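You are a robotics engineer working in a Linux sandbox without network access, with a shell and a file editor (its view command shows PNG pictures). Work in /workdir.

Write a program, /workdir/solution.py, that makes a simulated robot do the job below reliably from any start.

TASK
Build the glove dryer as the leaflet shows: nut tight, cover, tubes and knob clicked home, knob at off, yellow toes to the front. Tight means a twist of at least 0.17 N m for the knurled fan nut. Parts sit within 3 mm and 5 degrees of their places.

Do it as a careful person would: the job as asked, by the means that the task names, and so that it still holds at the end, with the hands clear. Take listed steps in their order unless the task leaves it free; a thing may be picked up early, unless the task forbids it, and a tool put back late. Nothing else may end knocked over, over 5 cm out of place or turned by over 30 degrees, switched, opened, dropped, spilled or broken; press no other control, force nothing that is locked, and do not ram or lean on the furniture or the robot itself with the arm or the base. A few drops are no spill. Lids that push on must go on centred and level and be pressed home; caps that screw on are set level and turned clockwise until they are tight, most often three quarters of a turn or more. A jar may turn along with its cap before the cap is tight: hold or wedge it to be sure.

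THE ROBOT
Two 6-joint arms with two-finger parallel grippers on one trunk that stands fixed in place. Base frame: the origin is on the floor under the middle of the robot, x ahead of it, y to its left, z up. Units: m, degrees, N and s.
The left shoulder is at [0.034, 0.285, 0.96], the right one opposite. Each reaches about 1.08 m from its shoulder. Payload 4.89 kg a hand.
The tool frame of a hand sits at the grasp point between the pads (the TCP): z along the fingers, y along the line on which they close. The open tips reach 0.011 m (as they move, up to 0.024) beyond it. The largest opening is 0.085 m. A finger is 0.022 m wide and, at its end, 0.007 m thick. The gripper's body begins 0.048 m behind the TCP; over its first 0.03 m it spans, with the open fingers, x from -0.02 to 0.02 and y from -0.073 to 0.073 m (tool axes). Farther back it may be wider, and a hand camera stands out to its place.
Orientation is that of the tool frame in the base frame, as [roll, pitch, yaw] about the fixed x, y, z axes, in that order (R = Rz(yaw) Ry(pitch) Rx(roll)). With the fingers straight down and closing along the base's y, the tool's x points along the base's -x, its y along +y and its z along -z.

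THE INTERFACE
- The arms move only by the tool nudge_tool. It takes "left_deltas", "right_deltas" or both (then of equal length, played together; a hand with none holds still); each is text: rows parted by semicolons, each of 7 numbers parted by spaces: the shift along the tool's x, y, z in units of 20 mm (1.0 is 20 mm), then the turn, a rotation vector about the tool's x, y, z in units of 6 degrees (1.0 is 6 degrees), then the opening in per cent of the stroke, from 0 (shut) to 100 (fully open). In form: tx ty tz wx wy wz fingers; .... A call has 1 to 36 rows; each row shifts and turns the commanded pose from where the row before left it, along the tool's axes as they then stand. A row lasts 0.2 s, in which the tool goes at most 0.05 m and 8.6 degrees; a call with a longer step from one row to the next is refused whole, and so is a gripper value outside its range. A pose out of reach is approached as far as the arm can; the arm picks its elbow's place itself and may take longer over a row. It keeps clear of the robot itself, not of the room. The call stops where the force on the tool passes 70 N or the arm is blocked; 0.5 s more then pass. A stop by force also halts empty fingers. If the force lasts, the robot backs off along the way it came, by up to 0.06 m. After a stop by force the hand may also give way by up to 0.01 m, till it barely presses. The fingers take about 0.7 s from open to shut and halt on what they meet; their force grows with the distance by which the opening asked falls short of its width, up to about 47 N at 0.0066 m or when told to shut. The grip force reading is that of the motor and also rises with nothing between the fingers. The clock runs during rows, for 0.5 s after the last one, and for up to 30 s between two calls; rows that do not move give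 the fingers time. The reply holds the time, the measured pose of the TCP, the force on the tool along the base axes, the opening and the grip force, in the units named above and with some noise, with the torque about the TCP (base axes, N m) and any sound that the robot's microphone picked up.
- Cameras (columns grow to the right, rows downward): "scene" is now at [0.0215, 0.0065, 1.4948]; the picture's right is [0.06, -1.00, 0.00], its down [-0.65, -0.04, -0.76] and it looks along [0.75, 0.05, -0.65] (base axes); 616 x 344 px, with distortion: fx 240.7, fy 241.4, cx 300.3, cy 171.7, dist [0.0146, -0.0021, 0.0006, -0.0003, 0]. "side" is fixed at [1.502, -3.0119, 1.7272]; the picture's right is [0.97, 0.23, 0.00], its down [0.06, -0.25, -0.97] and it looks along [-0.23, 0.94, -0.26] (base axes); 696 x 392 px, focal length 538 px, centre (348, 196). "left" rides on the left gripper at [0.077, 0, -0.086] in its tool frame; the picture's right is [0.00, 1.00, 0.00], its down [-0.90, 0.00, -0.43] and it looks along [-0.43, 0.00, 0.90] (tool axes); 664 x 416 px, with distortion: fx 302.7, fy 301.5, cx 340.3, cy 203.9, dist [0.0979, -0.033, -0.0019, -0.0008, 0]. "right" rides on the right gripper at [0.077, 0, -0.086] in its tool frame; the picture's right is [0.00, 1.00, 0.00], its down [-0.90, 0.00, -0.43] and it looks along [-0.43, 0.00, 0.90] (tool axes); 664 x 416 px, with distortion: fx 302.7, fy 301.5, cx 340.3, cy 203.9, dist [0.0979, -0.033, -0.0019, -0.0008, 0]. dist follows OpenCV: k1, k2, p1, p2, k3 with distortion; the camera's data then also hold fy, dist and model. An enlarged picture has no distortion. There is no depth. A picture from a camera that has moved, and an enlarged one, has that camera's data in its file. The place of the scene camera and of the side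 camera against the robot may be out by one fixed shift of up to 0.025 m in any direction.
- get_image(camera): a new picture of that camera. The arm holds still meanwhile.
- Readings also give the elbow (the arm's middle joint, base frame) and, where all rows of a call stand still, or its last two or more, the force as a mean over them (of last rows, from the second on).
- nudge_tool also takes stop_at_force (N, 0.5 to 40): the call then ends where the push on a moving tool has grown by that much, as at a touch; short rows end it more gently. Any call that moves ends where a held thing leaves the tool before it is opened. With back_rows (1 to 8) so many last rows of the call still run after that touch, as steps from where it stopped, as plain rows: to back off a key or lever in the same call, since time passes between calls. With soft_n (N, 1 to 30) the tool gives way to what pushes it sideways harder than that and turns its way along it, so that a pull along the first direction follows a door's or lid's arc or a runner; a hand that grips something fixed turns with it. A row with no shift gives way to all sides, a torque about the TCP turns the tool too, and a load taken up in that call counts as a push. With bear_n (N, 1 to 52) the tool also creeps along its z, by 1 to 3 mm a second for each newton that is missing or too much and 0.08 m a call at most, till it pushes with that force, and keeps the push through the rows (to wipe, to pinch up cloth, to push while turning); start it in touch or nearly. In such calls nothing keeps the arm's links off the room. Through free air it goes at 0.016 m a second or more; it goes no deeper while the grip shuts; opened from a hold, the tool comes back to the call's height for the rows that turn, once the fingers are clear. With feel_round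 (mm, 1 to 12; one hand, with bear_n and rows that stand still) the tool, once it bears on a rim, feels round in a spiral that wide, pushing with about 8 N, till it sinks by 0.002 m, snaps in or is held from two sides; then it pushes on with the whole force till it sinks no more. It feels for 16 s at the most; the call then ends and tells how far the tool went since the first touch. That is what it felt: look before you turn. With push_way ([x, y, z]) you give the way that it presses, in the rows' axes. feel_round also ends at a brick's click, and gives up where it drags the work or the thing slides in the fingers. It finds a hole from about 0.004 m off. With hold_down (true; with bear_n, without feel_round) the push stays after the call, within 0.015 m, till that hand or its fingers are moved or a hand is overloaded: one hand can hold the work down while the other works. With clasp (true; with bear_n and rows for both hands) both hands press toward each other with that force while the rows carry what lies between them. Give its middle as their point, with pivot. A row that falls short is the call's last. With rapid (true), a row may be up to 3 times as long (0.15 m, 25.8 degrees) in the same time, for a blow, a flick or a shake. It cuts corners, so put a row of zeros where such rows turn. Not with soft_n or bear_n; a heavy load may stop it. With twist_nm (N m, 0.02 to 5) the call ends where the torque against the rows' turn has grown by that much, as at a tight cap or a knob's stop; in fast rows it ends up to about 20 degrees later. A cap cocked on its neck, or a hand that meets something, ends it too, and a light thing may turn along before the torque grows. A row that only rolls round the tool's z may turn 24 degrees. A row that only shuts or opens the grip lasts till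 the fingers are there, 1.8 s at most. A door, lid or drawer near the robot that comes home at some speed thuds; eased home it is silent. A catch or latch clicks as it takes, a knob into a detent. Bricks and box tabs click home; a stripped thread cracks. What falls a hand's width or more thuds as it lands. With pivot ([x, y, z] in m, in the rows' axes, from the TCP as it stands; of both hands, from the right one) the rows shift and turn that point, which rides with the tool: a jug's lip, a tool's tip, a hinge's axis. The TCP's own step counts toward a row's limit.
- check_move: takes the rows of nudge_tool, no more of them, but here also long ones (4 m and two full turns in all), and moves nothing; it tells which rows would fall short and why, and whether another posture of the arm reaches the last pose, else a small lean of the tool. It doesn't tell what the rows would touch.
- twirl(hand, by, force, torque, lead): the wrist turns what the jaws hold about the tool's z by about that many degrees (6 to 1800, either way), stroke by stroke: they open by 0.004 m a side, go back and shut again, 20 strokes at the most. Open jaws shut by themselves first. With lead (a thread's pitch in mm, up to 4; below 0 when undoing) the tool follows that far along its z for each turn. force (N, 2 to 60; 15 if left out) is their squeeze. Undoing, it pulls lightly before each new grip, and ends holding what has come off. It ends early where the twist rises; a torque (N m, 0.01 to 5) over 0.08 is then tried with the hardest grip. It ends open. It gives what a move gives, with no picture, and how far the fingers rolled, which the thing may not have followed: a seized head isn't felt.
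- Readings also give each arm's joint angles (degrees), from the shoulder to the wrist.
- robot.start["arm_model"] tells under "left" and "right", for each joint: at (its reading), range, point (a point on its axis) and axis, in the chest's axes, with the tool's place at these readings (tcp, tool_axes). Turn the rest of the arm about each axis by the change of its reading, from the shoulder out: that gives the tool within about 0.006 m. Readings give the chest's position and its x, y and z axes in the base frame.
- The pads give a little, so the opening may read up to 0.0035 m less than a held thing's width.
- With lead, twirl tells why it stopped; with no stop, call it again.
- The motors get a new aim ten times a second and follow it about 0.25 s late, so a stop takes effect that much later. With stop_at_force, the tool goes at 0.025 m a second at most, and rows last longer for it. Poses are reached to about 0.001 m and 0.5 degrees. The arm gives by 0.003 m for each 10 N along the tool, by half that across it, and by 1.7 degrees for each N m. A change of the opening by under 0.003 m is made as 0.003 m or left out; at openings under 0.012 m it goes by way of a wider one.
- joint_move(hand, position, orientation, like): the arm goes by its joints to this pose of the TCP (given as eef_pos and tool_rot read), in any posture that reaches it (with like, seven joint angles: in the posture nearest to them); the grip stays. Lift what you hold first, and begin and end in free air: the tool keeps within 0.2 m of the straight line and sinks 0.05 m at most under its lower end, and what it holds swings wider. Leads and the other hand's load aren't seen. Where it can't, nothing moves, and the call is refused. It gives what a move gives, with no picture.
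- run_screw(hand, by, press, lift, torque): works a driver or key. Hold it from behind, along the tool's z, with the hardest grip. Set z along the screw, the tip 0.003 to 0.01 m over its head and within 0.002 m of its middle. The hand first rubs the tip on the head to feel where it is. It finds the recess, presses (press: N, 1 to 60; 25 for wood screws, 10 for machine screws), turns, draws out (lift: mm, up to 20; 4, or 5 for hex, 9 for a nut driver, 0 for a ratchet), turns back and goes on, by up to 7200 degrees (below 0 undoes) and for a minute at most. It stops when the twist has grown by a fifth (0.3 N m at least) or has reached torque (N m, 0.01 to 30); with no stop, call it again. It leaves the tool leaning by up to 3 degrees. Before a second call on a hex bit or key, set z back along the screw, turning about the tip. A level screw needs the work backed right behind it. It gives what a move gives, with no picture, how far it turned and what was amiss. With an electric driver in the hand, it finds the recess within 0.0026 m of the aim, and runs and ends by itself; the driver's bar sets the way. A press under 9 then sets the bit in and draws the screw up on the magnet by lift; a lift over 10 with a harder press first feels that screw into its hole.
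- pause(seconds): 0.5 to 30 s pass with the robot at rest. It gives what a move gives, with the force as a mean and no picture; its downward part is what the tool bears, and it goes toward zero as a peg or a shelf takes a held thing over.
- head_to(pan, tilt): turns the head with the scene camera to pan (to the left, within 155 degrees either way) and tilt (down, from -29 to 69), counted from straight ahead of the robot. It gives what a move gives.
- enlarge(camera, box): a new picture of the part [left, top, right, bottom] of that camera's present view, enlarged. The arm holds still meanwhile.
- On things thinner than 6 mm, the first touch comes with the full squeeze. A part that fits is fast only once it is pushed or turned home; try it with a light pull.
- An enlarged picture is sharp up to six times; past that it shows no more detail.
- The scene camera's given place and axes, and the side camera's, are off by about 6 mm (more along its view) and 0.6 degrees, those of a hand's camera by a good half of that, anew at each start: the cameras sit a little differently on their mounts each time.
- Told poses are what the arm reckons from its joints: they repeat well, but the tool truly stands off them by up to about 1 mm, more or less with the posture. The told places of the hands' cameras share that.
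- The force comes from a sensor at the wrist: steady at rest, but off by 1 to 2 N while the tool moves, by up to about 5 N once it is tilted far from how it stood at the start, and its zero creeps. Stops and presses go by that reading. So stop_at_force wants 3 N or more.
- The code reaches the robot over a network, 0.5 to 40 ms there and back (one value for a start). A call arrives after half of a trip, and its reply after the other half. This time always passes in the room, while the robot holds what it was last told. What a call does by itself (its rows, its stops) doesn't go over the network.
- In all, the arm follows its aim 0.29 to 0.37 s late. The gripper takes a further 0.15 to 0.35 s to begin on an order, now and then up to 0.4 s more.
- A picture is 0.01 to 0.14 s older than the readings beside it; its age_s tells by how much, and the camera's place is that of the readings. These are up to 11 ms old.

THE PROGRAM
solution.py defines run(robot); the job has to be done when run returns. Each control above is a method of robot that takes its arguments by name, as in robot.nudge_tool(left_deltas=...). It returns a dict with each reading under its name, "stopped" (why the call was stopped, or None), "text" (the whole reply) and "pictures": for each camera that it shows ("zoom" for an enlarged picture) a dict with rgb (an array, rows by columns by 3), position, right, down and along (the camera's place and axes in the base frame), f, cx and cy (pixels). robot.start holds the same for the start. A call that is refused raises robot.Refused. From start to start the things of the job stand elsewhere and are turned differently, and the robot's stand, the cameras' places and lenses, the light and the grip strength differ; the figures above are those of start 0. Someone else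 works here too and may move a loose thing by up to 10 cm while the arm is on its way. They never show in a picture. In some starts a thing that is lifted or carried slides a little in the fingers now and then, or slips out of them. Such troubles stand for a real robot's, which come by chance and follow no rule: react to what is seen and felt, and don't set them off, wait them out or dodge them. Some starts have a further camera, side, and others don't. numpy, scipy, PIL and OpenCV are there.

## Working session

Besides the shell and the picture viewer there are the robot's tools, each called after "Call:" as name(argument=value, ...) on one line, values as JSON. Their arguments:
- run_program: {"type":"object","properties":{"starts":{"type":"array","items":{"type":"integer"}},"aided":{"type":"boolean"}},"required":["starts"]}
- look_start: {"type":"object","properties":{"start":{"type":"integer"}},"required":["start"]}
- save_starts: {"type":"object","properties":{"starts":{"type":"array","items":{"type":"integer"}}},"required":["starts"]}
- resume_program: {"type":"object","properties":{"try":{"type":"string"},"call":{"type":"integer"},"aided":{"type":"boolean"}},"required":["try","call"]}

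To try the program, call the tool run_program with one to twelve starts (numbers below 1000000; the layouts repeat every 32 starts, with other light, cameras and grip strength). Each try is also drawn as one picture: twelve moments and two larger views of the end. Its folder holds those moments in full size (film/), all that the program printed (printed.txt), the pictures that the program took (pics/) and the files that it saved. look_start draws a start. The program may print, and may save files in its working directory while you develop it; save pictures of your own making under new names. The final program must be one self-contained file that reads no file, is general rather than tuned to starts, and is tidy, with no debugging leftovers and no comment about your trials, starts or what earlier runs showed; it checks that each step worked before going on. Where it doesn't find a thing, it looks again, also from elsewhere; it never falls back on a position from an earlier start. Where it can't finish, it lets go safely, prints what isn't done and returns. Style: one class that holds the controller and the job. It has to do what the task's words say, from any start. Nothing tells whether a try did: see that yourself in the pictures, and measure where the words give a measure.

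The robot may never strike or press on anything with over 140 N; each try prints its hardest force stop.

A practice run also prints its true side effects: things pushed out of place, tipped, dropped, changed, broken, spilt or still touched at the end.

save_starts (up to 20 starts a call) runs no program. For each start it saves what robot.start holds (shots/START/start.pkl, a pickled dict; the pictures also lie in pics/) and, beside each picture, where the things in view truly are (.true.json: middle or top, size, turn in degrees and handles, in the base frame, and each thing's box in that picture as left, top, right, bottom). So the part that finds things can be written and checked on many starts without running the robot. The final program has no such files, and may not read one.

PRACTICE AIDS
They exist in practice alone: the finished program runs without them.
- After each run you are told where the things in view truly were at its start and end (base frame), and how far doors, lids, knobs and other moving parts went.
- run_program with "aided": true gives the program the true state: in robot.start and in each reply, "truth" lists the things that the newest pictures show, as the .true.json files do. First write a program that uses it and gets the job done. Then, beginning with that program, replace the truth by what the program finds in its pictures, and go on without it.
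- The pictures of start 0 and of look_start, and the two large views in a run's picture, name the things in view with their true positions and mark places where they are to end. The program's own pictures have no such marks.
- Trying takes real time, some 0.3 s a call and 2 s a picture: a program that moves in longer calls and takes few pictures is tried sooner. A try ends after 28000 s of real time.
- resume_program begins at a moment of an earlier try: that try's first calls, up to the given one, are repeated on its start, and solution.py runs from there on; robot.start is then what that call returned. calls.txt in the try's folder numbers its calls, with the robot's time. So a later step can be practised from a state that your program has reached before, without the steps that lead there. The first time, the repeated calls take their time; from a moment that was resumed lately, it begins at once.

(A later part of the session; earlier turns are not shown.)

```bash
cd /workdir && cat src/f_job.py
```

```text
# --------------------------------------------------------------------------------------
# The controller and the job
# --------------------------------------------------------------------------------------

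# Stations of the left hand (x, y, yaw, tilt) for looking over the table; the right one mirrors them.
SURVEY = [(0.50, 0.14, -15, 0), (0.66, 0.14, 20, 0), (0.78, 0.14, -20, 5), (0.83, 0.16, 0, 22),
          (0.83, 0.38, -20, 18), (0.74, 0.40, 20, 0), (0.62, 0.40, -25, 0), (0.48, 0.38, 15, 0)]
SURVEY_HEIGHT = 1.12
PARKED = shift(0.42, -0.45, SURVEY_HEIGHT) @ hand_down()
THREAD_LENGTH, NUT_TORQUE = 5.4 * MM, 0.26
SIDEWAYS_GIVE = 0.25 * MM
PACE, CARRYING_PACE = 0.045, 0.025


class Setback(Exception):
    """Something went wrong that another try may put right."""


class Lost(Setback):
    """A thing is not where it was believed to be."""


class Stuck(Exception):
    """The job cannot be finished."""


class GloveDryer:
    """Builds the glove dryer with two arms and their hand cameras."""

    def __init__(self, robot):
        self.robot = robot
        self.readings = robot.start
        self.aim = {hand: self.tool(hand) for hand in HANDS}
        self.opening = {hand: STROKE for hand in HANDS}
        self.steps = leaflet_steps()
        self.places = [place for step in self.steps for place in step]
        self.mounts = self.base = self.table = self.load = self.worked_on = None
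        self.built = BASE.mesh
        self.parts, self.doubted = [], []
        self.sweeps, self.up_to_date = 0, False

    # ----- What stands where -----------------------------------------------------------

    def open_places(self):
        return [place for place in self.places if not place.filled]

    def dryer(self, filled=(), empty=None):
        """The base with what is built onto it; its lumps take further places as filled, or one as empty."""
        lumps = lumps_at(self.base, BASE.lumps)
        for place in [place for place in self.places if place.filled and place is not empty] + list(filled):
            lumps += lumps_at(self.base @ place.pose, place.kind.lumps)
        return Record(pose=self.base, mesh=self.built, lumps=lumps)

    def scene(self, *without, **places):
        """What stands on the table, leaving out some loose parts."""
        lumps = self.dryer(**places).lumps
        for part in self.parts:
            if not any(part is other for other in without):
                lumps += lumps_at(part.pose, part.kind.lumps)
        return Record(table=self.table, lumps=lumps)

    def forget(self, part):
        self.parts = [other for other in self.parts if other is not part]

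    def set_filled(self, place, filled):
        place.filled = filled
        self.built = solid(BASE.mesh.skin, *(moved(other.pose, other.kind.mesh.skin) for other in self.places if other.filled))

    # ----- The arms --------------------------------------------------------------------

    def call(self, control, **arguments):
        try:
            reply = getattr(self.robot, control)(**arguments)
        except self.robot.Refused as refusal:
            raise Setback(f"the robot refuses: {refusal}") from None
        if "left_eef_pos" in reply:
            self.readings = reply
        if self.worked_on and any(line.startswith("heard") and "snap" in line for line in reply["text"].splitlines()):
            self.worked_on.fast = True
        return reply

    def tool(self, hand):
        pose = shift(*self.readings[hand + "_eef_pos"])
        pose[:3, :3] = Rotation.from_euler("xyz", self.readings[hand + "_tool_rot"], degrees=True).as_matrix()
        return pose

    def width(self, hand):
        return self.readings[hand + "_grip_width"]

    def force(self, hand):
        return np.array(self.readings[hand + "_contact_force"])

    def nudge(self, rows, **options):
        """Play rows of shifts (m) and turns (degrees) for one hand or both; tells why they were stopped."""
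        for hand, steps in rows.items():
            table = np.c_[np.array(steps) / ([0.02] * 3 + [6] * 3), np.full(len(steps), 100 * self.opening[hand] / STROKE)]
            options[hand + "_deltas"] = ";".join(" ".join(f"{value:.5f}" for value in row) for row in table)
        return self.call("nudge_tool", **options)["stopped"] or ""

    def rows_to(self, goals, pace):
        count = max(1, int(max(norm((goal - self.aim[hand])[:3, 3]) for hand, goal in goals.items()) / pace))
        while True:
            paths = {hand: blend(hand, self.aim[hand], goal, np.linspace(0, 1, count + 1)) for hand, goal in goals.items()}
            rows = {hand: np.array([untwist(step) for step in inverse(path[:-1]) @ path[1:]]) for hand, path in paths.items()}
            excess = max(max(norm(steps[:, :3]).max() / pace, norm(steps[:, 3:]).max() / 8.2) for steps in rows.values())
            if excess <= 1:
                return rows
            count = max(count + 1, int(count * excess))

    def move(self, goals, pace=PACE, guard=None):
        """Move straight to the goals, by pace metres a row. With a guard (N), tells whether a touch ended it."""
        for _ in range(4):
            rows, stop = self.rows_to(goals, pace), ""
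            for first in range(0, len(next(iter(rows.values()))), 36):
                stop = stop or self.nudge({hand: steps[first:first + 36] for hand, steps in rows.items()},
                                          **({"stop_at_force": guard} if guard else {}))
            misses = {hand: untwist(inverse(goal) @ self.tool(hand)) for hand, goal in goals.items()}
            astray = any(norm(miss[:3]) > 2 * MM or norm(miss[3:]) > 1.5 for miss in misses.values())
            for hand, goal in goals.items():
                self.aim[hand] = self.tool(hand) if stop or astray else goal @ twist(0.3 * misses[hand])
            self.mind_load()
            if "left the tool" in stop:
                continue
            if stop and not guard:
                raise Lost("the arm met something")
            if stop or not astray or (guard and abs(self.force(hand)[2]) > guard / 2):
                return bool(stop) or astray
        if any(norm(miss[:3]) > 6 * MM for miss in misses.values()):
            raise Setback("the arm does not get to where it is sent")
        return False

    def mind_load(self):
        """Notice a load that has left the fingers. A soft one may hardly be felt, so the camera has the last word."""
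        load = self.load
        if not load or (self.width(load.hand) > 4 * MM and self.readings[load.hand + "_grasp_force"] > 0.6):
            return
        if self.width(load.hand) > 4 * MM:
            view = self.look(load.hand)
            if find_in_hand(load.kind, view.tool @ load.pose, view).match > 0.4:
                return
        self.load = None
        raise Lost(f"the {load.kind.name} slipped out of the fingers")

    def set_fingers(self, hand, opening):
        self.opening[hand] = opening
        for _ in range(3):
            if not self.nudge({hand: np.zeros((3, 6))}):
                return
            self.aim[hand] = self.tool(hand)

    def bear(self, hand, force, aside=(0, 0), rows=5, **options):
        """Press straight down with this force, wherever the tool points, shifting so far to the side."""
        to_tool, steps = self.tool(hand)[:3, :3].T, np.zeros((rows, 6))
        steps[0, :3] = to_tool @ [*aside, 0]
        self.nudge({hand: steps}, bear_n=force, push_way=(to_tool @ -UP).tolist(), **options)
        self.aim[hand] = self.tool(hand)

    def press(self, hand, most, at_rest):
        """Press harder and harder, up to that force or a click, giving way to the side; then ease off."""
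        for force in np.linspace(most, 0, 1 + int(np.ceil(most / 8)))[-2::-1]:
            if not self.worked_on.fast:
                self.bear(hand, float(force), np.clip(self.force(hand) - at_rest, -6, 6)[:2] * SIDEWAYS_GIVE)
        if most > 8:
            self.bear(hand, 3, rows=6)

    def pull_to(self, hand, goal):
        """Move gently to a pose; tells whether the hand and its load came free."""
        for _ in range(3):
            if not self.move({hand: goal}, 3.5 * MM, guard=8):
                return True
            if self.force(hand)[2] < -7:
                break
        return False

    def travel(self, hand, goal, guard=None):
        """Go to a pose by a route that keeps the arm and its load clear of everything known."""
        cargo, pace = (outer_points(self.load.kind, self.load.pose), CARRYING_PACE) if self.load else ([], PACE)
        route = plan_route(self.scene(), hand, self.aim[hand], goal, self.opening[hand], cargo)
        if route.room < -2 * MM:
            raise Setback("there is no free way for the arm")
        for pose in route.vias:
            if not np.allclose(pose, self.aim[hand], atol=4 * MM) and not np.allclose(pose, goal):
                self.move({hand: pose}, pace)
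        return self.move({hand: goal}, pace, guard)

    def park(self, hand):
        parked = as_right_arm(hand, PARKED)
        if norm((self.aim[hand] - parked)[:3, 3]) > 0.1:
            self.travel(hand, parked)

    def make_way_for(self, hand):
        self.park(HANDS[1 - HANDS.index(hand)])

    # ----- Looking ---------------------------------------------------------------------

    def look(self, hand, box=(0, 0, 1, 1)):
        """A view through a hand's camera, free of distortion; box is in shares of the whole picture."""
        size = self.robot.start["pictures"][hand]["rgb"].shape[1::-1]
        reply = self.call("enlarge", camera=hand, box=np.rint(np.tile(size, 2) * box).astype(int).tolist())
        view = make_view(reply["pictures"]["zoom"], hand, self.tool(hand), self.width(hand))
        if self.mounts:
            view.pose = view.told @ self.mounts[hand]
        return view

    def look_at_mark(self, view, pose):
        """A much enlarged view of the mark on the knob, which this view shows at that pose."""
        middle = np.clip(project(view, apply(inverse(view.pose) @ pose, [KNOB_MARK.centre]))[0] / view.size, 0.1, 0.9)
        return self.look(view.hand, np.r_[middle - 0.1, middle + 0.1])

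    def look_at_place(self, hand, place):
        place.views = [self.look(hand)]
        place.close_up = self.look_at_mark(place.views[0], self.base @ place.pose) if place.kind is KNOB else None

    def sweep(self):
        """Views of the whole table. Each sweep takes them from somewhat other places than the last."""
        if self.table:
            for hand in HANDS:
                self.park(hand)
        aside, swing = [(0, 0), (0.04, 14), (-0.03, -14)][self.sweeps % 3]
        self.sweeps += 1
        self.opening, views = {hand: STROKE for hand in HANDS}, []
        for x, y, yaw, tilt in SURVEY:
            station = raised("left", shift(x, y + aside, SURVEY_HEIGHT) @ hand_down(yaw + swing, tilt), 0)
            self.move({"left": station, "right": as_right_arm("left", station)})
            views += [self.look(hand, box) for hand in HANDS for box in ((0, 0, 0.6, 0.6), (0.4, 0, 1, 0.6))]
        return views

    def survey(self):
        """Find the base, every part that is not yet built in, and the free room on the table."""
        for _ in range(3):
            if self.take_stock(self.sweep()):
                break
        if not self.mounts:
            raise Stuck("the dryer's base is nowhere to be seen")
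        self.up_to_date = True

    def take_stock(self, views):
        """Tells whether these views show everything that is needed."""
        if not self.refit_base(views):
            base = find_base(views, self.built)
            if not base:
                return False
            self.base = base.pose
        if not self.mounts:
            self.table = map_table(views, self.base[2, 3], self.dryer().lumps, None)
            base_views, pad_views = (left + right for left, right in zip(*map(self.view_base, HANDS)))
            self.base, self.mounts = calibrate(base_views + best_views(views, BASE.mesh, self.base, 8), pad_views, self.base)
            for view in views:
                view.pose = view.told @ self.mounts[view.hand]
        self.parts = find_parts(views, self.open_places(), self.dryer(), self.parts, self.doubted, self.sweeps > 1)
        self.table = map_table(views, self.base[2, 3], self.scene().lumps, self.table)
        for place in self.places:
            if place.filled and not place.checked:
                place.views, place.close_up = best_views(views, place.kind.mesh, self.base @ place.pose, 6), None
        return len(self.parts) == len(self.open_places())

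    def view_base(self, hand):
        """Views of the base from well above the parts, with the camera turned several ways, and views of the pads."""
        self.make_way_for(hand)
        middle = self.base[:3, 3] + [0, 0, 0.07]
        ahead = heading(middle - shoulder_of(hand))
        views, pad_views = [], []
        for swing, steepest, roll in ((0, 10, -60), (-30, 30, 0), (25, 48, 20), (0, 10, 70)):
            for tilt in range(steepest, 70, 5):
                camera = shift(*middle) @ hand_down(ahead + swing, tilt) @ turn("z", 90 + roll) @ shift(0, 0, -0.33)
                pose = camera @ turn("x", -14) @ inverse(CAMERA_MOUNT)
                if (pose[2, 3] > self.base[2, 3] + 0.21 and solve_arm(hand, pose)[1]
                        and not plan_route(self.scene(), hand, self.aim[hand], pose, STROKE, []).vias):
                    self.move({hand: pose})
                    views.append(self.look(hand, (0.22, 0.02, 0.81, 0.61)))
                    if len(pad_views) < 2:
                        pad_views.append(self.look(hand, (0.21, 0.4, 0.81, 1)))
                    break
        return views, pad_views or [self.look(hand, (0.21, 0.4, 0.81, 1))]

    def refit_base(self, views, hiding=()):
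        """Correct the base's pose; tells whether that agrees with the views. A single one need not show the base."""
        if self.base is None:
            return False
        views = best_views(views, BASE.mesh, self.base, 8) if len(views) > 1 else views
        for spread, steps in (([2, 2, 0, 0, 0, 0.5, 0], (2, 1, 1)), ([15, 15, 0, 0, 0, 4, 0], (8, 8, 4, 4, 2, 1))):
            result = locate(self.built, self.base, views, spread, steps, hiding, count=500)
            if result.seen <= 30:
                return len(views) == 1
            if result.support > 0.33:
                self.base = result.pose
                return True
        return False

    def look_at_part(self, hand, part):
        """Correct a loose part's pose from close by."""
        views = [self.look(hand)]
        pose = turn_to_mark(part.pose, views) if part.kind is KNOB else part.pose
        for starts in ([pose], nearby(pose)):
            result = best_fit(part.kind.mesh, starts, views, doubt_about(part), hiding=[(self.built, self.base)])
            if result.score > 0.42:
                break
        if result.score < 0.3 and result.support < 0.45:
            self.forget(part)
< truncated lines 302-388 >
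... load on the table, to take it anew from there."""
        load, hand, part_kind = self.load, self.load.hand, self.load.kind
        self.bring_over(end, 0.045)
        goal = self.tool_for(end, 0.008)
        if goal is None:
            goal, load.pose, load.seen = end @ load.grip.pose, inverse(load.grip.pose), False
        end = goal @ load.pose
        if not (self.travel(hand, shift(0, 0, 0.008) @ goal, guard=6) or self.move({hand: shift(0, 0, -0.004) @ goal}, 1.2 * MM, guard=3.5)
                or self.move({hand: shift(0, 0, -0.018) @ goal}, 1.2 * MM, guard=3)):
            load.seen = False
            raise Setback(f"the {part_kind.name} does not meet the table")
        as_planned = load.seen and abs((self.tool(hand) - goal)[2, 3]) < 4 * MM and load.grip.opening < load.grip.width + PLAY + 3 * MM
        end[:2, 3] = self.let_go()[:2, 3]
        self.parts.append(loose(part_kind, end, 0 if part_kind.two_ended or lean(end) < 1 else 6))
        if not as_planned:
            self.up_to_date = False
            self.park(hand)
            self.parts.pop()

    def install(self, place, end):
        """Put the load in its place and seat it."""
        hand, part_kind, on_base = self.load.hand, place.kind, inverse(self.base) @ end
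        self.worked_on = place
        for _ in range(3):
            view = self.bring_over(self.base @ on_base, place.travel + 0.035)
            if not self.refit_base([view], [(part_kind.mesh, view.tool @ self.load.pose)]):
                raise Lost("the base is not where it was")
            goal = self.tool_for(self.base @ on_base, place.travel + 0.004)
            if goal is None or not self.load.seen:
                raise Setback(f"the {part_kind.name} sits awkwardly in the fingers")
            on_base = inverse(self.base) @ goal @ self.load.pose
            if self.insert(place, goal) or not self.pull_to(hand, raised(hand, self.aim[hand], goal[2, 3] + place.travel + 0.012)):
                break
        else:
            raise Setback(f"the {part_kind.name} does not go in")
        self.set_filled(place, True)
        self.let_go()
        self.look_at_place(hand, place)
        place.mends = 0

    def insert(self, place, goal):
        """Lower the load to the goal, feeling for the way in where it catches; tells whether it went in."""
        hand, part_kind = self.load.hand, place.kind
        rests_at = THREAD_LENGTH if part_kind is NUT else 0
        in_by = place.travel - 3 * MM if part_kind is CARTRIDGE else rests_at + (3.2 if part_kind is NUT else 5) * MM

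        def is_in():
            return place.fast or self.tool(hand)[2, 3] - goal[2, 3] < in_by

        if self.travel(hand, shift(0, 0, place.travel + 0.004) @ goal, guard=6):
            return False
        at_rest = self.force(hand)
        self.move({hand: shift(0, 0, rests_at - 2 * MM) @ goal}, 1.6 * MM, guard=4)
        for _ in range(2):
            if not is_in():
                self.bear(hand, 10, rows=3, feel_round=4)
        if not is_in():
            return False
        self.press(hand, part_kind.push, at_rest)
        if part_kind is not NUT:
            return True
        # The nut looks much the same either way up, but upside down it slides past the thread.
        if self.tool(hand)[2, 3] - goal[2, 3] < THREAD_LENGTH / 2:
            load, over = self.load, flip(NUT_HEIGHT)
            load.pose, load.origin, load.grip = load.pose @ over, load.origin @ over, flipped([load.grip], NUT_HEIGHT)[0]
            raise Setback("the fan nut is upside down")
        place.fast = self.tighten(hand)
        return place.fast

    def tighten(self, hand):
        """Run the nut down its thread until it resists with more than the twist asked for; else undo it."""
        top, stop = self.tool(hand)[2, 3], ""
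        for _ in range(4):
            stop = stop or self.call("twirl", hand=hand, by=900, force=20, torque=NUT_TORQUE, lead=1.0)["stopped"] or ""
            self.aim[hand], self.opening[hand] = self.tool(hand), self.width(hand)
        if "rose to the torque" in stop and top - self.tool(hand)[2, 3] > 2 * MM:
            return True
        self.mind_load()
        for _ in range(2):
            stop = self.call("twirl", hand=hand, by=-1500, force=30, lead=-1.0)["stopped"]
            self.aim[hand] = self.tool(hand)
            if stop:
                break
        self.set_fingers(hand, 0)
        return False

    # ----- Making sure that a part is home -------------------------------------------------

    def secure(self, place):
        """Judge a part at its place by the newest views of it; push it, turn it or take it as loose if it is not home."""
        part_kind, views, place.views = place.kind, place.views, []
        if not views:
            raise Lost(f"the {part_kind.name} has to be looked at again")
        self.worked_on = place
        self.set_filled(place, False)
        self.refit_base(views, [(part_kind.mesh, self.base @ place.pose)])
        found = find_at_place(place, self.dryer(), views, place.close_up)
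        if found.score < 0.25 and (part_kind is KNOB or not place.fast):
            self.set_filled(place, place.fast)
            raise Lost(f"the {part_kind.name} is not seen at its place")
        if not place.fast and (found.beside > 3.5 * MM or found.leans > 6 or place.mends > 2 or part_kind is NUT):
            self.parts.append(loose(part_kind, found.pose, 2, place.travel + 0.012))
            raise Setback(f"the {part_kind.name} does not sit right")
        self.set_filled(place, True)
        leeway = min(place.mends, 2) + 2 * (len(views) > 1)
        if part_kind.presses and not place.fast:
            self.press_home(place, found.above)
        elif abs(found.turned) > 2.2 + leeway or (not place.fast and found.above > (2.5 + leeway / 2) * MM):
            self.adjust(place, found)
        else:
            place.checked = True

    def press_home(self, place, above):
        """Press on a part's top with the finger tips until it clicks."""
        place.mends += 1
        hold = best_hold(self.scene(empty=place), place.kind, place.kind.presses, [self.base @ place.pose], 0.02)
        if not hold:
            raise Lost(f"the {place.kind.name} cannot be pressed home")
        hand, grip, pose = hold
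        goal = pose @ grip.pose
        self.make_way_for(hand)
        self.set_fingers(hand, grip.width)
        self.travel(hand, raised(hand, goal, goal[2, 3] + max(above, 0) + 0.014))
        at_rest = self.force(hand)
        self.move({hand: shift(0, 0, -4 * MM) @ goal}, 2 * MM, guard=4)
        self.press(hand, 51, at_rest)
        self.move({hand: shift(0, 0, 0.01) @ self.aim[hand]}, 4 * MM)
        self.opening[hand] = 0.05
        self.move({hand: raised(hand, self.aim[hand] @ shift(0, 0, -0.04), 0)}, 0.012)
        self.look_at_place(hand, place)

    def adjust(self, place, found):
        """Take hold of a part where it sits, turn it toward its proper heading and push it down."""
        place.mends += 1
        part_kind, axis = place.kind, self.base @ place.pose
        pose, by = axis @ shift(0, 0, max(found.above, 0)) @ turn("z", found.turned), -np.clip(found.turned, -40, 40)
        hold = best_hold(self.scene(empty=place), part_kind, part_kind.grips, [pose, pose @ turn("z", by)], 0)
        if not hold:
            raise Lost(f"the {part_kind.name} cannot be put right")
        hand, grip, pose = hold
        self.stand_off(hand, grip, pose)
        self.close_on(hand, grip, part_kind, pose)
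        self.load.origin = None
        at_rest = self.force(hand)
        self.move({hand: axis @ turn("z", by) @ inverse(axis) @ self.aim[hand]}, 1 * MM, guard=10)
        if not place.fast:
            self.press(hand, min(37, 2 * part_kind.push), at_rest)
        self.let_go()
        self.look_at_place(hand, place)

    # ----- The job -----------------------------------------------------------------------

    def most_hemmed_in(self, places):
        """Of the open places, the one that would be hardest to get at once the others are filled."""
        def loss(place):
            now, later = (site_options(self.scene(filled=filled), place, self.base).costs.min()
                          for filled in ([], [other for other in places if other is not place]))
            return min(later, 50) - 0.9 * min(now, 50)

        return max(places, key=loss) if len(places) > 1 else places[0]

    def move_aside(self, part):
        """The best move that brings a part to a handier spot of the table."""
        place = next(place for place in self.open_places() if place.kind is part.kind)
        move = plan_move(self.scene(part), part, place, self.base, by_way_of_table=True)
        return move if move.effort < 6 else min(move, plan_fetch(self.scene(part), part), key=lambda move: move.cost)

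    def clearing_move(self, part, place=None):
        """The best move that takes away another part which keeps the hands from this one or from its place."""
        holds = {hand: pinches(part, hand) for hand in HANDS}

        def barred(*without):
            scene = self.scene(part, *without)
            efforts = [pinch_costs(scene, part, hand, holds[hand]).min(initial=np.inf) for hand in HANDS]
            return np.isinf(min(pick_cost(scene, part.kind, part.pose), *efforts)
                            + (site_options(scene, place, self.base).costs.min() if place else 0))

        in_the_way = [] if barred(*self.parts) else self.parts
        for other in in_the_way:
            fewer = [third for third in in_the_way if third is not other]
            in_the_way = in_the_way if barred(*fewer) else fewer
        return min(map(self.move_aside, in_the_way), key=lambda move: move.cost, default=Record(cost=np.inf))

    def rescue_move(self, parts):
        """A move that helps to fetch a part which would be hard to get at once the dryer has grown, or None."""
        for part in parts:
            last = max(k for k, place in enumerate(self.places) if place.kind is part.kind)
            grown = Record(table=self.table, lumps=self.dryer(self.places[:last]).lumps)
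            later = pick_cost(grown, part.kind, part.pose)
            if later > 4.5 and later >= pick_cost(self.scene(part), part.kind, part.pose) + 2.5:
                move = self.move_aside(part)
                if np.isfinite(move.cost) and move.effort + pick_cost(grown, part.kind, move.end) < later - 2:
                    return move
                move = self.clearing_move(part) if np.isinf(later) else Record(cost=np.inf)
                if np.isfinite(move.cost):
                    return move
        return None

    def next_move(self, step):
        place = self.most_hemmed_in([place for place in step if not place.filled])
        parts = [part for part in self.parts if part.kind is place.kind]
        if not parts:
            raise Lost(f"no {place.kind.name} is in sight")
        best = min((plan_move(self.scene(part), part, place, self.base) for part in parts), key=lambda move: move.cost)
        if np.isfinite(best.cost):
            return best.place and self.rescue_move(part for part in self.parts if part is not best.part) or best
        for part in parts:
            move = self.clearing_move(part, place)
            if np.isinf(move.cost) and np.isinf(pick_cost(self.scene(part), part.kind, part.pose)):
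                move = self.move_aside(part)
            if np.isfinite(move.cost):
                return move
        raise Lost(f"no {place.kind.name} can be brought to its place")

    def carry_out(self, move):
        """Make a move; a grip with which it fails is less favoured from then on."""
        try:
            self.pick(move)
            if move.place:
                self.install(move.place, move.end)
            else:
                self.set_down(move.end)
        except Setback:
            move.grip.penalty += 0.7
            raise

    def free_hands(self):
        """After a setback: draw the hands away from what they are near, and put the load on the table."""
        if self.load:
            load, hand, origin = self.load, self.load.hand, self.load.origin
            above = raised(hand, self.aim[hand], min(self.aim[hand][2, 3] + 0.03, SURVEY_HEIGHT))
            if origin is not None and self.pull_to(hand, above):
                ends = np.concatenate([[origin], resting_places(self.scene(), load.kind, rest_like(load.kind, origin), 5)])
                costs = tool_costs(self.scene(), hand, ends @ load.grip.pose, [load.grip] * len(ends), 0.008)
                self.set_down(ends[np.argmin(costs + 5 * (np.arange(len(ends)) == 0))])
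            else:
                self.let_go()
            return
        for hand in HANDS:
            if self.aim[hand][2, 3] < SURVEY_HEIGHT - 0.06:
                self.move({hand: raised(hand, self.aim[hand] @ shift(0, 0, -0.05), 0)}, 0.012, guard=15)

    def do_step(self, step):
        """Fill and check the places of one step, getting over setbacks on the way."""
        setbacks, tidy = 0, True
        for _ in range(20 + 10 * len(step)):
            if all(place.checked for place in step):
                return
            try:
                if not tidy:
                    self.free_hands()
                    tidy = True
                if not self.up_to_date:
                    self.survey()
                unchecked = [place for place in self.places if place.filled and not place.checked]
                if unchecked:
                    self.secure(unchecked[0])
                else:
                    self.carry_out(self.next_move(step))
            except Setback as trouble:
                print("trying again, as", trouble)
                setbacks, tidy = setbacks + 1, False
                self.up_to_date &= not isinstance(trouble, Lost)
                if setbacks > 6 + len(step):
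                    break
        raise Stuck("too many tries have failed")

    def withdraw(self):
        """Leave the hands empty and clear of the work."""
        for _ in range(3):
            try:
                if self.load:
                    self.free_hands()
                for hand in HANDS if self.table else ():
                    self.park(hand)
                return
            except Setback as trouble:
                print("withdrawing:", trouble)

    def build(self):
        try:
            for step in self.steps:
                self.do_step(step)
            # What a later step may have brushed against is checked once more.
            for place in self.places:
                place.checked, place.mends = place.kind not in (KNOB, CARTRIDGE, GLOVE, BOOT), 0
            self.up_to_date = False
            self.do_step(self.places)
            print("the glove dryer is built")
        except Stuck as reason:
            print(f"stopped, as {reason}; not done:", ", ".join(place.kind.name for place in self.places if not place.checked))
        self.withdraw()


def run(robot):
    GloveDryer(robot).build()
```

```bash
cd /workdir && sed -n 296,392p src/f_job.py
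```

```text
        for starts in ([pose], nearby(pose)):
            result = best_fit(part.kind.mesh, starts, views, doubt_about(part), hiding=[(self.built, self.base)])
            if result.score > 0.42:
                break
        if result.score < 0.3 and result.support < 0.45:
            self.forget(part)
            self.doubted.append(part)
            raise Lost(f"the {part.kind.name} is not where it was seen")
        part.pose = result.pose
        if part.kind is KNOB and lean(part.pose) < 10:
            part.pose = trim_to_mark(part.pose, self.look_at_mark(views[0], part.pose), [(self.built, self.base)])

    # ----- Handling one part -------------------------------------------------------------

    def stand_off(self, hand, grip, pose):
        """Bring the open hand to where it views a part, ready for that grip."""
        self.make_way_for(hand)
        self.opening[hand] = grip.opening
        self.travel(hand, raised(hand, pose @ grip.pose @ shift(0, 0, -grip.back), 0))

    def close_on(self, hand, grip, part_kind, pose):
        """Go in from the stand-off and take hold of a part."""
        goal = pose @ grip.pose
        self.move({hand: goal @ shift(0, 0, -grip.clear)})
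        if self.move({hand: goal}, 5 * MM, guard=6) and norm((self.tool(hand) - goal)[:3, 3]) > 2.5 * MM:
            raise Lost(f"the fingers met something at the {part_kind.name}")
        for _ in range(3):
            self.set_fingers(hand, grip.squeeze)
            if grip.width - 6 * MM < self.width(hand) < max(grip.width, grip.opening - PLAY) + 3 * MM:
                break
            self.set_fingers(hand, grip.opening)
        else:
            raise Lost(f"the fingers did not close on the {part_kind.name} as they should")
        miss = (inverse(self.tool(hand)) @ goal)[:3, 3]
        self.load = Record(kind=part_kind, hand=hand, grip=grip, origin=pose,
                           pose=shift(miss[0], 0, miss[2]) @ inverse(grip.pose))

    def pick(self, move):
        hand, grip, part = move.hand, move.grip, move.part
        part.pose = move.start
        self.stand_off(hand, grip, part.pose)
        self.look_at_part(hand, part)
        goal = part.pose @ grip.pose
        if (norm(untwist(inverse(self.aim[hand]) @ goal)[3:]) > 20
                or np.isinf(tool_costs(self.scene(part), hand, goal[None], [grip], part.lift, 2.5 * MM)[0])):
            raise Setback(f"the {part.kind.name} lies otherwise than it seemed")
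        self.close_on(hand, grip, part.kind, part.pose)
        self.forget(part)
        if not self.pull_to(hand, shift(0, 0, part.lift) @ goal):
            for place in self.open_places():
                if place.kind is part.kind and norm((self.base @ place.pose - part.pose)[:2, 3]) < 6 * MM:
                    self.set_filled(place, True)
                    place.fast = self.tighten(hand) if part.kind is NUT else bool(part.kind.presses)
            self.let_go()
            raise Lost(f"the {part.kind.name} does not come free")

    def bring_over(self, end, height):
        """Carry the load to that height over the pose end, and see there how it sits in the fingers."""
        load = self.load
        goal = end @ inverse(load.pose)
        self.travel(load.hand, raised(load.hand, goal, goal[2, 3] + height))
        view = self.look(load.hand)
        result = find_in_hand(load.kind, view.tool @ load.pose, view)
        load.seen = result.score > 0.25 or result.match > 0.8
        if result.score > 0.3:
            load.pose = inverse(view.tool) @ result.pose
        return view

    def present_grip(self):
        return fitted(Record(pose=inverse(self.load.pose), opening=self.load.grip.opening), self.load.kind.mesh)

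    def tool_for(self, end, lift):
        """The tool's pose that puts the load, as it now sits in the fingers, at this pose or a like one; or None."""
        load, grip = self.load, self.present_grip()
        for as_it_is in (True, False):
            costs, spins = grip_costs(self.scene(), load.hand, load.kind, [grip], end[None], lift, as_it_is)
            if np.isfinite(costs[0, 0]):
                return end @ load.kind.spins[spins[0, 0]] @ grip.pose
        return None

    def let_go(self):
        """Open the fingers and draw back to the stand-off. Returns the pose at which the load is left."""
        hand, grip, self.load = self.load.hand, self.present_grip(), None
        tool = self.tool(hand)
        self.set_fingers(hand, grip.opening)
        self.aim[hand], stand_off = self.tool(hand), tool @ shift(0, 0, -grip.back)
        if not np.allclose(raised(hand, stand_off, 0), stand_off):
            self.move({hand: tool @ shift(0, 0, -grip.clear)}, 0.012)
        self.move({hand: raised(hand, stand_off, 0)}, 0.012)
        return tool @ inverse(grip.pose)

    def set_down(self, end):
        """Put the load on the table, to take it anew from there."""
        load, hand, part_kind = self.load, self.load.hand, self.load.kind
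        self.bring_over(end, 0.045)
        goal = self.tool_for(end, 0.008)
        if goal is None:
```

```bash
cd /workdir && cat src/d_find.py
```

```text
# --------------------------------------------------------------------------------------
# Finding parts in pictures
# --------------------------------------------------------------------------------------

TABLE_GUESS = 0.74
CELL, LAYER = 4 * MM, 8 * MM
GRID_CORNER, GRID_SIZE = np.array([0.3, -0.7]), (250, 350)


def ramp(values, zero, one):
    return np.clip((values - zero) / (one - zero), 0, 1)


def tones(rgb):
    """Each pixel's hue (degrees), depth of colour (0 to 1) and brightness (0 to 255)."""
    hue, _, value = cv2.split(cv2.cvtColor(rgb.astype(np.float32), cv2.COLOR_RGB2HSV))
    return hue, (value - rgb.min(-1)) / (value + 25), value


def colour_maps(rgb):
    """How well each pixel suits each paint (0 to 255), judged against the table's wood and the glare on it."""
    hue, depth, value = tones(rgb)
    woody = (np.abs(hue - 38) < 14) & (depth > 0.17) & (depth < 0.55) & (value > 130)
    wood = [38, 0.35, 200]
    if woody.mean() > 0.08:
        woody &= depth * value > 0.65 * np.percentile((depth * value)[woody], 90)
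        wood = [np.median(channel[woody]) for channel in (hue, depth, value)]
    near_hue, near_depth, near_value = tones(cv2.medianBlur(rgb, 61))
    glare = (near_value > wood[2] - 10) & (near_depth < wood[1]) & (np.abs(near_hue - wood[0] - 10) < 22)
    ground_hue = np.where(glare, np.maximum(near_hue, wood[0]), wood[0])
    ground_depth = np.where(glare, np.maximum(near_depth, 0.4 * wood[1]), wood[1])

    def hues(middle, half):
        return ramp(np.abs(wrap(hue - middle)), half + 3, half - 3)

    vivid = ramp(depth - ground_depth, 0.08, 0.22)
    green = hues(130, 55) * ramp(depth, 0.05, 0.11)
    blue = hues(212, 23) * ramp(depth, 0.15, 0.3)
    plain = ramp(depth / wood[1], 0.8, 0.45) * (1 - green)
    washed_out = glare * ramp(np.abs(depth - near_depth), 0.1, 0.05) * ramp(depth, 0.04, 0.08) * (value > 240)
    maps = dict(green=green, blue=blue, plain=plain,
                purple=hues(292, 42) * ramp(depth, 0.1, 0.2),
                orange=hues((ground_hue - 1) / 2, (ground_hue - 1) / 2) * vivid,
                yellow=np.maximum(hues(wood[0] + 15, 20) * vivid, hues(wood[0] + 22, 12) * ramp(depth, 0.12, 0.25) * (1 - washed_out)),
                red=hues(0, 16) * ramp(depth, 0.1, 0.3),
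                dark=ramp(value / wood[2], 0.6, 0.4) * ramp(depth, 0.5, 0.3) * (1 - green),
                wood=np.maximum(hues(wood[0], 14) * (1 - plain) * (1 - vivid) * ramp(value / wood[2], 0.3, 0.5), washed_out))
    maps["brass"] = np.maximum(maps["yellow"] + maps["orange"], ramp(rgb.min(-1), 190, 235)).clip(0, 1)
    return {paint: (255 * suits).astype(np.uint8) for paint, suits in maps.items()}


def make_view(picture, hand, tool, opening):
    """A hand camera's picture, prepared for fitting. Its pose is the told one until it is calibrated."""
    told = shift(*picture["position"])
    told[:3, :3] = Rotation.from_matrix(np.stack([picture[axis] for axis in ("right", "down", "along")], -1)).as_matrix()
    rgb = np.ascontiguousarray(picture["rgb"])
    pyramid = {1: cv2.GaussianBlur(rgb, (0, 0), 0.6), 2: cv2.pyrDown(rgb)}
    for step in (4, 8):
        pyramid[step] = cv2.pyrDown(pyramid[step // 2])
    return Record(hand=hand, tool=tool, opening=opening, told=told, pose=told, pyramid=pyramid, colours=colour_maps(pyramid[2]),
                  focal=picture["f"], centre=np.array([picture["cx"], picture["cy"]]) - 0.5,
                  size=np.array(rgb.shape[1::-1]), fingers=apply(inverse(told) @ tool, finger_screens(opening)))


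def screens_in(view, things):
    """The triangles that the fingers and these things (mesh, pose) turn toward a camera."""
    posed = [(mesh, inverse(view.pose) @ pose) for mesh, pose in things]
    return np.concatenate([view.fingers] + [apply(pose, mesh.triangles[facing(mesh, pose)]) for mesh, pose in posed])


def paint_match(mesh, pose, sightings):
    """How well the colours in the pictures suit the mesh's paints, each paint counting alike."""
    suits = {}
    for sighting in sightings:
        view, place = sighting.view, inverse(sighting.view.pose) @ pose
        front = facing(mesh, place)
        walls = np.concatenate([apply(place, mesh.triangles[front]), sighting.screens])
        for paint in set(mesh.paints[front]) & set(view.colours):
            points = apply(place, surface_points(mesh, np.flatnonzero(front & (mesh.paints == paint)), 40)[0])
            pixels = project(view, points)
            pixels = pixels[in_sight(view, pixels) & ~covered(points, walls)]
            if len(pixels):
                suits.setdefault(paint, []).extend(sample(view.colours[paint], pixels / 2) / 255)
    return np.mean([np.mean(values) for values in suits.values()]) if suits else 0.0


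def locate(mesh, pose, views, spread, steps, hiding=(), frame=None, count=160):
    """Refine a mesh's pose. spread is its doubt along and about the frame's axes (mm, degrees) and in size (%)."""
    centre = shift(*mesh.centre)
    frame = shift(*(pose @ centre)[:3, 3]) if frame is None else frame

    def pose_at(values):
        return frame @ twist(values) @ inverse(frame) @ pose

    def sighting(view):
        seen_from = inverse(view.pose)
        return Record(mesh=mesh, view=view, screens=screens_in(view, hiding), place=lambda values: (
            seen_from @ pose_at(values) @ centre @ np.diag([1 + values[6]] * 3 + [1]) @ inverse(centre)))

    sightings = [sighting(view) for view in views]
    result = fit(sightings, np.maximum(spread, 0.01) * [MM, MM, MM, 1, 1, 1, 0.01], steps, count)
    result.pose = pose_at(result.values)
    result.match = paint_match(mesh, result.pose, sightings)
    result.score = result.support * (0.3 + 0.7 * result.match)
    return result


def turn_to_mark(pose, views):
    """The knob's pose turned so that its red mark lies where the pictures show it."""
    poses = pose @ turn("z", np.arange(0, 360, 6))
    mark = np.array([(0, along, 16) for along in (5, 7, 9, 11)]) * MM
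    redness = sum(sample(view.colours["red"], project(view, apply(inverse(view.pose) @ poses, mark)) / 2).sum(1)
                  for view in views)
    return poses[np.argmax(redness + np.roll(redness, 1) + np.roll(redness, -1))] if redness.max() > 200 else pose


def trim_to_mark(pose, view, hiding):
    """The knob's pose turned so that its mark runs as it does in a much enlarged view."""
    result = locate(KNOB_MARK, pose, [view], [0.7, 0.7, 0, 0, 0, 4, 3], (8, 4, 4, 2, 2), hiding)
    return pose @ turn("z", result.values[5]) if result.score > 0.5 and result.seen > 30 else pose


def best_views(views, mesh, pose, count):
    """The views that show most of a mesh, and show it largest."""
    def worth(view):
        points = apply(inverse(view.pose) @ pose, mesh.corners[::7])
        share = in_sight(view, project(view, points)).mean()
        return (share > 0.3) * share ** 2 * view.focal / norm(points).mean()

    return [view for view in sorted(views, key=worth, reverse=True)[:count] if worth(view) > 0]


def seen_from_above(view, paint, height):
    """A colour map laid on the grid at that height, and which cells the picture covers."""
    grid = inverse(view.pose) @ shift(*GRID_CORNER, height)
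    lens = np.array([[view.focal, 0, view.centre[0]], [0, view.focal, view.centre[1]], [0, 0, 2]])
    warp = lens @ np.stack([grid[:3, 0] * CELL, grid[:3, 1] * CELL, grid[:3, 3]], -1)
    both = cv2.merge([view.colours[paint], np.full_like(view.colours[paint], 255)])
    laid = cv2.warpPerspective(both, warp, GRID_SIZE, flags=cv2.INTER_LINEAR | cv2.WARP_INVERSE_MAP)
    xs, ys = (np.arange(size, dtype=np.float32) for size in GRID_SIZE)
    ahead = (warp[2, 0] * xs + warp[2, 2]) + (warp[2, 1] * ys)[:, None] > 0
    return laid[..., 0] * ahead / np.float32(255), laid[..., 1] * ahead / np.float32(255)


def colour_layer(views, paint, height):
    """For each cell at that height, the share of the views that show this paint there."""
    suits, seen = np.zeros((2, *GRID_SIZE[::-1]), np.float32)
    for view in views:
        more_suits, more_seen = seen_from_above(view, paint, height)
        suits += more_suits
        seen += more_seen
    return suits / (seen + 0.4)


def likely_poses(part_kind, rest, top, count):
    """Poses on a level top at which the part's surface has its colour and the air round it has not."""
    mesh = part_kind.mesh
    corners = apply(rest.pose, mesh.corners)
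    span = int((norm(corners[:, :2]).max() + 10 * MM) / CELL)
    heights = np.arange(LAYER / 2, corners[:, 2].max() + 10 * MM, LAYER)
    z, y, x = np.meshgrid(heights, *[np.arange(-span, span + 1) * CELL] * 2, indexing="ij")
    shown = np.isin(mesh.paints, (part_kind.colour, "brass")) & (mesh.normals @ rest.pose[2, :3] > -0.3)
    points, normals = surface_points(mesh, np.flatnonzero(shown), 3000)
    yaws = np.arange(0, rest.period or 1, 15)
    scores = []
    for yaw in yaws:
        pose = turn("z", yaw) @ rest.pose
        cells = np.floor(apply(pose, points - 2 * MM * normals) / [CELL, CELL, LAYER] + [span + 0.5, span + 0.5, 0])
        weights = np.zeros(x.shape, np.float32)
        np.add.at(weights, tuple(np.maximum(cells.T[::-1], 0).astype(int)), 1 / len(points))
        around = np.abs(distance_to(lumps_at(pose, part_kind.lumps), np.stack([x, y, z], -1)) - 7 * MM) < 4 * MM
        weights -= around / around.sum()
        scores.append(sum(cv2.filter2D(top.layer(part_kind.colour, level), -1, kernel)
                          for level, kernel in enumerate(weights)))
    best, best_yaw = np.max(scores, 0) * top.free, yaws[np.argmax(scores, 0)]
    rows, columns = np.nonzero((best >= cv2.dilate(best, np.ones((9, 9)))) & (best > max(0.06, 0.35 * best.max())))
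    return [shift(*GRID_CORNER + CELL * np.array([columns[k], rows[k]]), top.height)
            @ turn("z", best_yaw[rows[k], columns[k]]) @ rest.pose
            for k in np.argsort(-best[rows, columns])[:count]]


def level_top(views, height, paint, free=True):
    """A level top of that paint, with the colours seen in the layers over it and the cells where a part may rest."""
    layer = functools.lru_cache(40)(lambda colour, level: colour_layer(views, colour, height + (level + 0.5) * LAYER))
    return Record(height=height, layer=layer, free=free, bare=colour_layer(views, paint, height))


def find_base(views, dryer):
    """The base, with what is built onto it so far, in the views of a survey; None if it is not seen."""
    rest, table = Record(pose=np.eye(4), period=180), level_top(views, TABLE_GUESS, "wood")
    fits = [locate(dryer, pose @ turn("z", yaw), best_views(views, BASE.mesh, pose, 10),
                   [10, 10, 3, 0, 0, 5, 0], (8, 8, 4, 4, 2, 2), count=300)
            for pose in likely_poses(BASE, rest, table, 1) for yaw in (0, 180)]
    best = max(fits, key=lambda result: result.support, default=None)
    return best if best and best.support > 0.25 else None


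def calibrate(base_views, pad_views, base):
    """The base's pose, and how each hand's camera sits on its mount, from views of the base and the finger pads."""
    mounts = {hand: np.eye(4) for hand in HANDS}

    def base_at(values):
        return base @ twist(np.r_[values[:3], 0, 0, values[3]])

    def mount_at(values, hand):
        return mounts[hand] @ twist(values[4 + 6 * HANDS.index(hand):][:6])

    def sighting(view, mesh, screens, pose_at):
        return Record(mesh=mesh, view=view, screens=screens,
                      place=lambda values: inverse(view.told @ mount_at(values, view.hand)) @ pose_at(values))

    of_base = [sighting(view, BASE.mesh, view.fingers, base_at) for view in base_views]
    of_pads = [sighting(view, finger_pads(view.opening), view.fingers[:0], lambda _, view=view: view.tool) for view in pad_views]
    for sightings, steps in ((of_base, (8, 4, 2, 2)), (of_base + of_pads, (4, 2, 2, 1, 1))):
        values = fit(sightings, [5 * MM] * 3 + [2] + ([3 * MM] * 3 + [0.4] * 3) * 2, steps, 400).values
        base, mounts = base_at(values), {hand: mount_at(values, hand) for hand in HANDS}
    return base, mounts


def cell_values(grid, points):
    """What a map of the table holds under these points."""
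    columns, rows = np.moveaxis(np.rint((points[..., :2] - GRID_CORNER) / CELL).astype(int), -1, 0)
    return grid[np.clip(rows, 0, GRID_SIZE[1] - 1), np.clip(columns, 0, GRID_SIZE[0] - 1)]


def fence(points, margin):
    """Evenly spaced points on a line that runs round these flat points at that distance."""
    ways = turn("z", np.arange(0, 361, 15))[:, :2, 0]
    posts = points[np.argmax(points @ ways.T, 0)] + margin * ways
    along = np.r_[0, np.cumsum(norm(np.diff(posts, axis=0)))]
    return np.stack([np.interp(np.linspace(0, along[-1], 60), along, posts[:, k]) for k in (0, 1)], -1)


def stands_out(part_kind, pose, views):
    """The share of what lies just outside a part's outline that has another colour than the part."""
    alike = [1.0]
    for view in views:
        pixels = fence(project(view, apply(inverse(view.pose) @ pose, part_kind.mesh.corners)), 5)
        alike.extend(sample(view.colours[part_kind.colour], pixels / 2)[in_sight(view, pixels)] / 255)
    return 1 - np.mean(alike)


def loose(part_kind, pose, wobble=0, lift=0.014):
    """A loose part. wobble is the doubt about its lean (degrees), lift how far it has to rise to be free."""
    return Record(kind=part_kind, pose=pose, wobble=wobble, lift=lift, score=0.0)


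def doubt_about(part):
    """The spread for locating a loose part near where it is believed to be."""
    turns = part.kind.period or 10 < lean(part.pose) < 170
    return [3, 3, part.wobble / 2, part.wobble, part.wobble, 6 * bool(turns), 1.5]


def find_parts(views, places, dryer, known, doubted, anywhere):
    """A loose part for each of these places. Those known are looked for where they were.

    The others are looked for as parts are laid out on a table or, with anywhere, also fallen over or on
    the dryer. A find counts for less where a close look has failed to show such a part (doubted).
    """
    found, missing = [], [place.kind for place in places]

    def accept(candidates):
        candidates = list(candidates)
        for part, other in itertools.product(candidates, doubted):
            if part.kind is other.kind and norm(apply(part.pose - other.pose, [part.kind.mesh.centre])[0]) < 8 * MM:
                part.score *= 0.7
        for part in sorted(candidates, key=lambda part: -part.score * (1.15 if part.kind is LONG_TUBE else 1)):
            index = next((k for k, other in enumerate(missing) if other is part.kind), None)
            if part.score > 0.25 and index is not None and not any(overlap(part, other) for other in found):
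                found.append(part)
                del missing[index]

    accept(examine(part, views, dryer) for part in known)
    height = dryer.pose[2, 3]
    over_table, over_deck = (distance_to(dryer.lumps, grid_points(height + up * MM)) for up in (10, DECK + 10))
    tops = [level_top(views, height, "wood", over_table > 5 * MM)]
    if anywhere and missing:
        tops.append(level_top(views, height + DECK * MM, "green", (over_table < 0) & (over_deck > 3 * MM)))
    guesses = []
    for part_kind in {entry.name: entry for entry in missing}.values():
        rests = part_kind.rests if anywhere or part_kind in (SHORT_TUBE, LONG_TUBE) else part_kind.rests[:1]
        for top, rest in itertools.product(tops, rests):
            for pose in likely_poses(part_kind, rest, top, 30):
                ground = cell_values(top.bare, fence(apply(pose, part_kind.mesh.corners)[:, :2], 12 * MM))
                trust = ramp(np.mean(ground > 0.2), 0.25, 0.65) if top is tops[0] else 0.9
                guesses.append((loose(part_kind, pose, rest.wobble), trust * (1 if rest is rests[0] else 0.95)))
        guesses += [(loose(part_kind, dryer.pose @ place.pose @ shift(0, 0, up), 4, place.travel + 0.012), 0.95)
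                    for place in places if anywhere and place.kind is part_kind for up in (0, place.travel)]
    accept(examine(part, views, dryer, trust) for part, trust in guesses
           if trust > 0.4 and not any(overlap(part, other) for other in found))
    return found


def nearby(pose):
    """A pose and others round it, from which a fit may get past a shadow or a wrong edge."""
    ways = 8 * MM * turn("z", np.arange(0, 360, 60))[:, :2, 0]
    return [pose, *shift(*ways.T) @ pose]


def examine(part, views, dryer, trust=1.0):
    """A part fitted to the views of a survey, near a pose at which it may rest."""
    part_kind, pose, mesh, hiding = part.kind, part.pose, part.kind.mesh, [(dryer.mesh, dryer.pose)]
    views, starts = best_views(views, mesh, pose, 6), [pose]
    if part_kind is BOOT and not 10 < lean(pose) < 170:
        starts = pose @ turn("z", np.arange(0, 360, 30))
    elif mesh.centre[2] > 35 * MM and 45 < lean(pose) < 135 and stands_out(part_kind, pose, views) > 0.5:
        starts = pose @ shift(0, 0, np.arange(-24, 25, 12) * MM)
    spread = np.multiply(doubt_about(part), [1.3] * 6 + [0])
    result = max((locate(mesh, start, views, spread, (2, 2), hiding, count=80) for start in starts),
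                 key=lambda result: result.score * stands_out(part_kind, result.pose, views))
    if part_kind.colour not in ("plain", "dark") and result.match > 0.3 and result.support < 0.7:
        result = max((locate(mesh, start, views, spread, (2, 2), hiding, count=80) for start in nearby(result.pose)),
                     key=lambda result: result.support * result.score)
    if result.match > 0.2:
        pose = turn_to_mark(result.pose, views) if part_kind is KNOB else result.pose
        result = locate(mesh, pose, views, doubt_about(part), (1, 1), hiding, count=80)
    found = loose(part_kind, result.pose, part.wobble, part.lift)
    found.score = result.score * trust * min(1.0, result.seen / 60) * ramp(stands_out(part_kind, result.pose, views), 0.2, 0.9)
    return found


def best_fit(mesh, starts, views, spread, **options):
    return max((locate(mesh, start, views, spread, (2, 2, 1, 1), count=200, **options) for start in starts),
               key=lambda result: result.score)


def find_in_hand(part_kind, pose, view):
    """A held part, which may have slid or swung round between the pads."""
    mesh, pinch = part_kind.mesh_in_hand, view.tool @ shift(0, 0, 0.015)
    across = unit(np.cross(pinch[:3, 1], UP))
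    frame = pinch.copy()
    frame[:3, :3] = np.stack([across, np.cross(UP, across), UP], -1)
    slides = shift(0, 0, -np.arange(0, min(0.04, 1.6 * mesh.centre[2]), 0.006)) @ pose
    best = best_fit(mesh, [pose], [view], [0.7, 0.5, 1.3, 0.3, 0.6, 0.3, 1.5], frame=frame)
    slid = best_fit(mesh, slides, [view], [0.7, 0.5, 3, 0.3, 2, 0.3, 3], frame=frame)
    change = inverse(frame) @ slid.pose @ inverse(pose) @ frame
    if (change[2, 3] < -2.5 * MM or lean(change) > 4.5) and slid.score > max(best.score + 0.06, 0.35):
        best = slid
    if best.score < 0.4:
        swings = pinch @ turn("y", np.arange(-40, 41, 10)) @ inverse(pinch)
        starts = swings[:, None] @ np.concatenate([slides[::2], shift(0, 0, [0.006, 0.013]) @ pose])
        swung = best_fit(mesh, starts.reshape(-1, 4, 4), [view], [3, 0.5, 3, 0.3, 4, 0.3, 1], frame=frame)
        if swung.score > max(best.score + 0.12, 0.42):
            best = swung
    return best


def find_at_place(place, dryer, views, close_up):
    """A part at its place on the dryer, with how far it is beside and above it (m), leans and is turned (degrees)."""
    part_kind, pose, hiding = place.kind, dryer.pose @ place.pose, [(dryer.mesh, dryer.pose)]
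    mesh, spread = part_kind.mesh, [0.8, 0.8, 3, 1, 1, 5 * bool(part_kind.period), 3]
    starts = pose @ shift(0, 0, np.arange(0, 0.001 if place.fast else place.travel + 0.004, 0.006))
    if part_kind is KNOB:
        starts = [turn_to_mark(start, views) for start in starts]
    best = best_fit(mesh, starts, views, spread, hiding=hiding)
    if close_up:
        best.pose = trim_to_mark(best.pose, close_up, hiding)
    if part_kind in (GLOVE, BOOT) and best.score < 0.45:
        best = best_fit(mesh, [best.pose, *pose @ turn("z", np.arange(15, part_kind.period, 15))], views, spread, hiding=hiding)
    if not place.fast and best.score < 0.55 and (best.pose - pose)[2, 3] > 5 * MM:
        ways = turn("z", np.arange(0, 360, 45))
        cocked = [pose @ ways @ shift(aside * MM, 0, place.travel - sunk * MM) @ turn("y", angle) @ inverse(ways)
                  for aside, sunk, angle in ((7, 0, 0), (3, 3, 15), (1, 5, 30))]
        other = best_fit(mesh, np.concatenate(cocked), views, [2, 2, 2, 6, 6, 0, 1], hiding=hiding)
        best = other if other.score > best.score + 0.08 else best
    miss = inverse(pose) @ best.pose
    offset = apply(miss, [mesh.centre])[0] - mesh.centre
    best.beside, best.above, best.leans = norm(offset[:2]), offset[2], lean(miss)
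    best.turned = wrap(heading(miss[:3, 0]), part_kind.period) if part_kind in (KNOB, GLOVE, BOOT) else 0.0
    return best


def overlap(first, second):
    def reaches_into(part, other):
        core = (part.kind.mesh.corners + part.kind.mesh.centre) / 2
        return distance_to(lumps_at(other.pose, other.kind.lumps), apply(part.pose, core)).min() < 0

    return reaches_into(first, second) or reaches_into(second, first)


def grid_points(height):
    rows, columns = np.indices(GRID_SIZE[::-1])
    return np.stack([*(GRID_CORNER + CELL * np.stack([columns, rows], -1)).transpose(2, 0, 1), 0 * rows + height], -1)


def distance_map(region):
    """The distance from each cell to a region of cells; below zero inside it."""
    inside, outside = (cv2.distanceTransform(cells.astype(np.uint8), cv2.DIST_L2, 5) for cells in (region, ~region))
    return np.clip((outside - inside) * CELL, -1, 1)


def largest_patch(cells):
    count, labels, facts, _ = cv2.connectedComponentsWithStats(cells.astype(np.uint8))
    return labels == 1 + np.argmax(facts[1:, cv2.CC_STAT_AREA]) if count > 1 else cells


def wide_patches(cells, width):
    return cv2.morphologyEx(cells.astype(np.uint8), cv2.MORPH_OPEN, np.ones((width, width))) > 0


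def hull_of(cells):
    return cv2.fillConvexPoly(np.zeros(cells.shape, np.uint8), cv2.convexHull(np.argwhere(cells)[:, ::-1]), 1) > 0


def map_table(views, height, known, earlier):
    """Distances to the table's edge, to low things that are not among the known lumps, and to the leaflet.

    As a floor may look like the table, its top is only trusted between places where things have been seen to stand.
    """
    wood, above = colour_layer(views, "wood", height), colour_layer(views, "wood", height + 0.04)
    gaps = distance_to(known, grid_points(height + 0.008))
    surely_top, maybe_top = (hull_of(largest_patch(wide_patches(cv2.blur(wood, (3, 3)) > share, 5)) | (gaps < -0.004))
                             for share in (0.7, 0.45))
    strange = gaps > 0.02
    ahead = grid_points(height)[..., 0]
    hidden = wide_patches(strange & (cv2.blur(wood, (5, 5)) < 0.3), 11)
    behind_work = maybe_top & (ahead > ahead[surely_top].mean() - 0.1)
    leaflet = hidden & (distance_map(largest_patch(wide_patches(hidden & behind_work, 7))) < 0.15)
    stood_on = hull_of((gaps < 0.012) | (earlier.stood_on if earlier else False))
    return Record(height=height, stood_on=stood_on, edge=distance_map(~(surely_top & stood_on)), leaflet=distance_map(leaflet),
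                  clutter=distance_map(wide_patches(strange & maybe_top & (above < 0.25), 2)))
```

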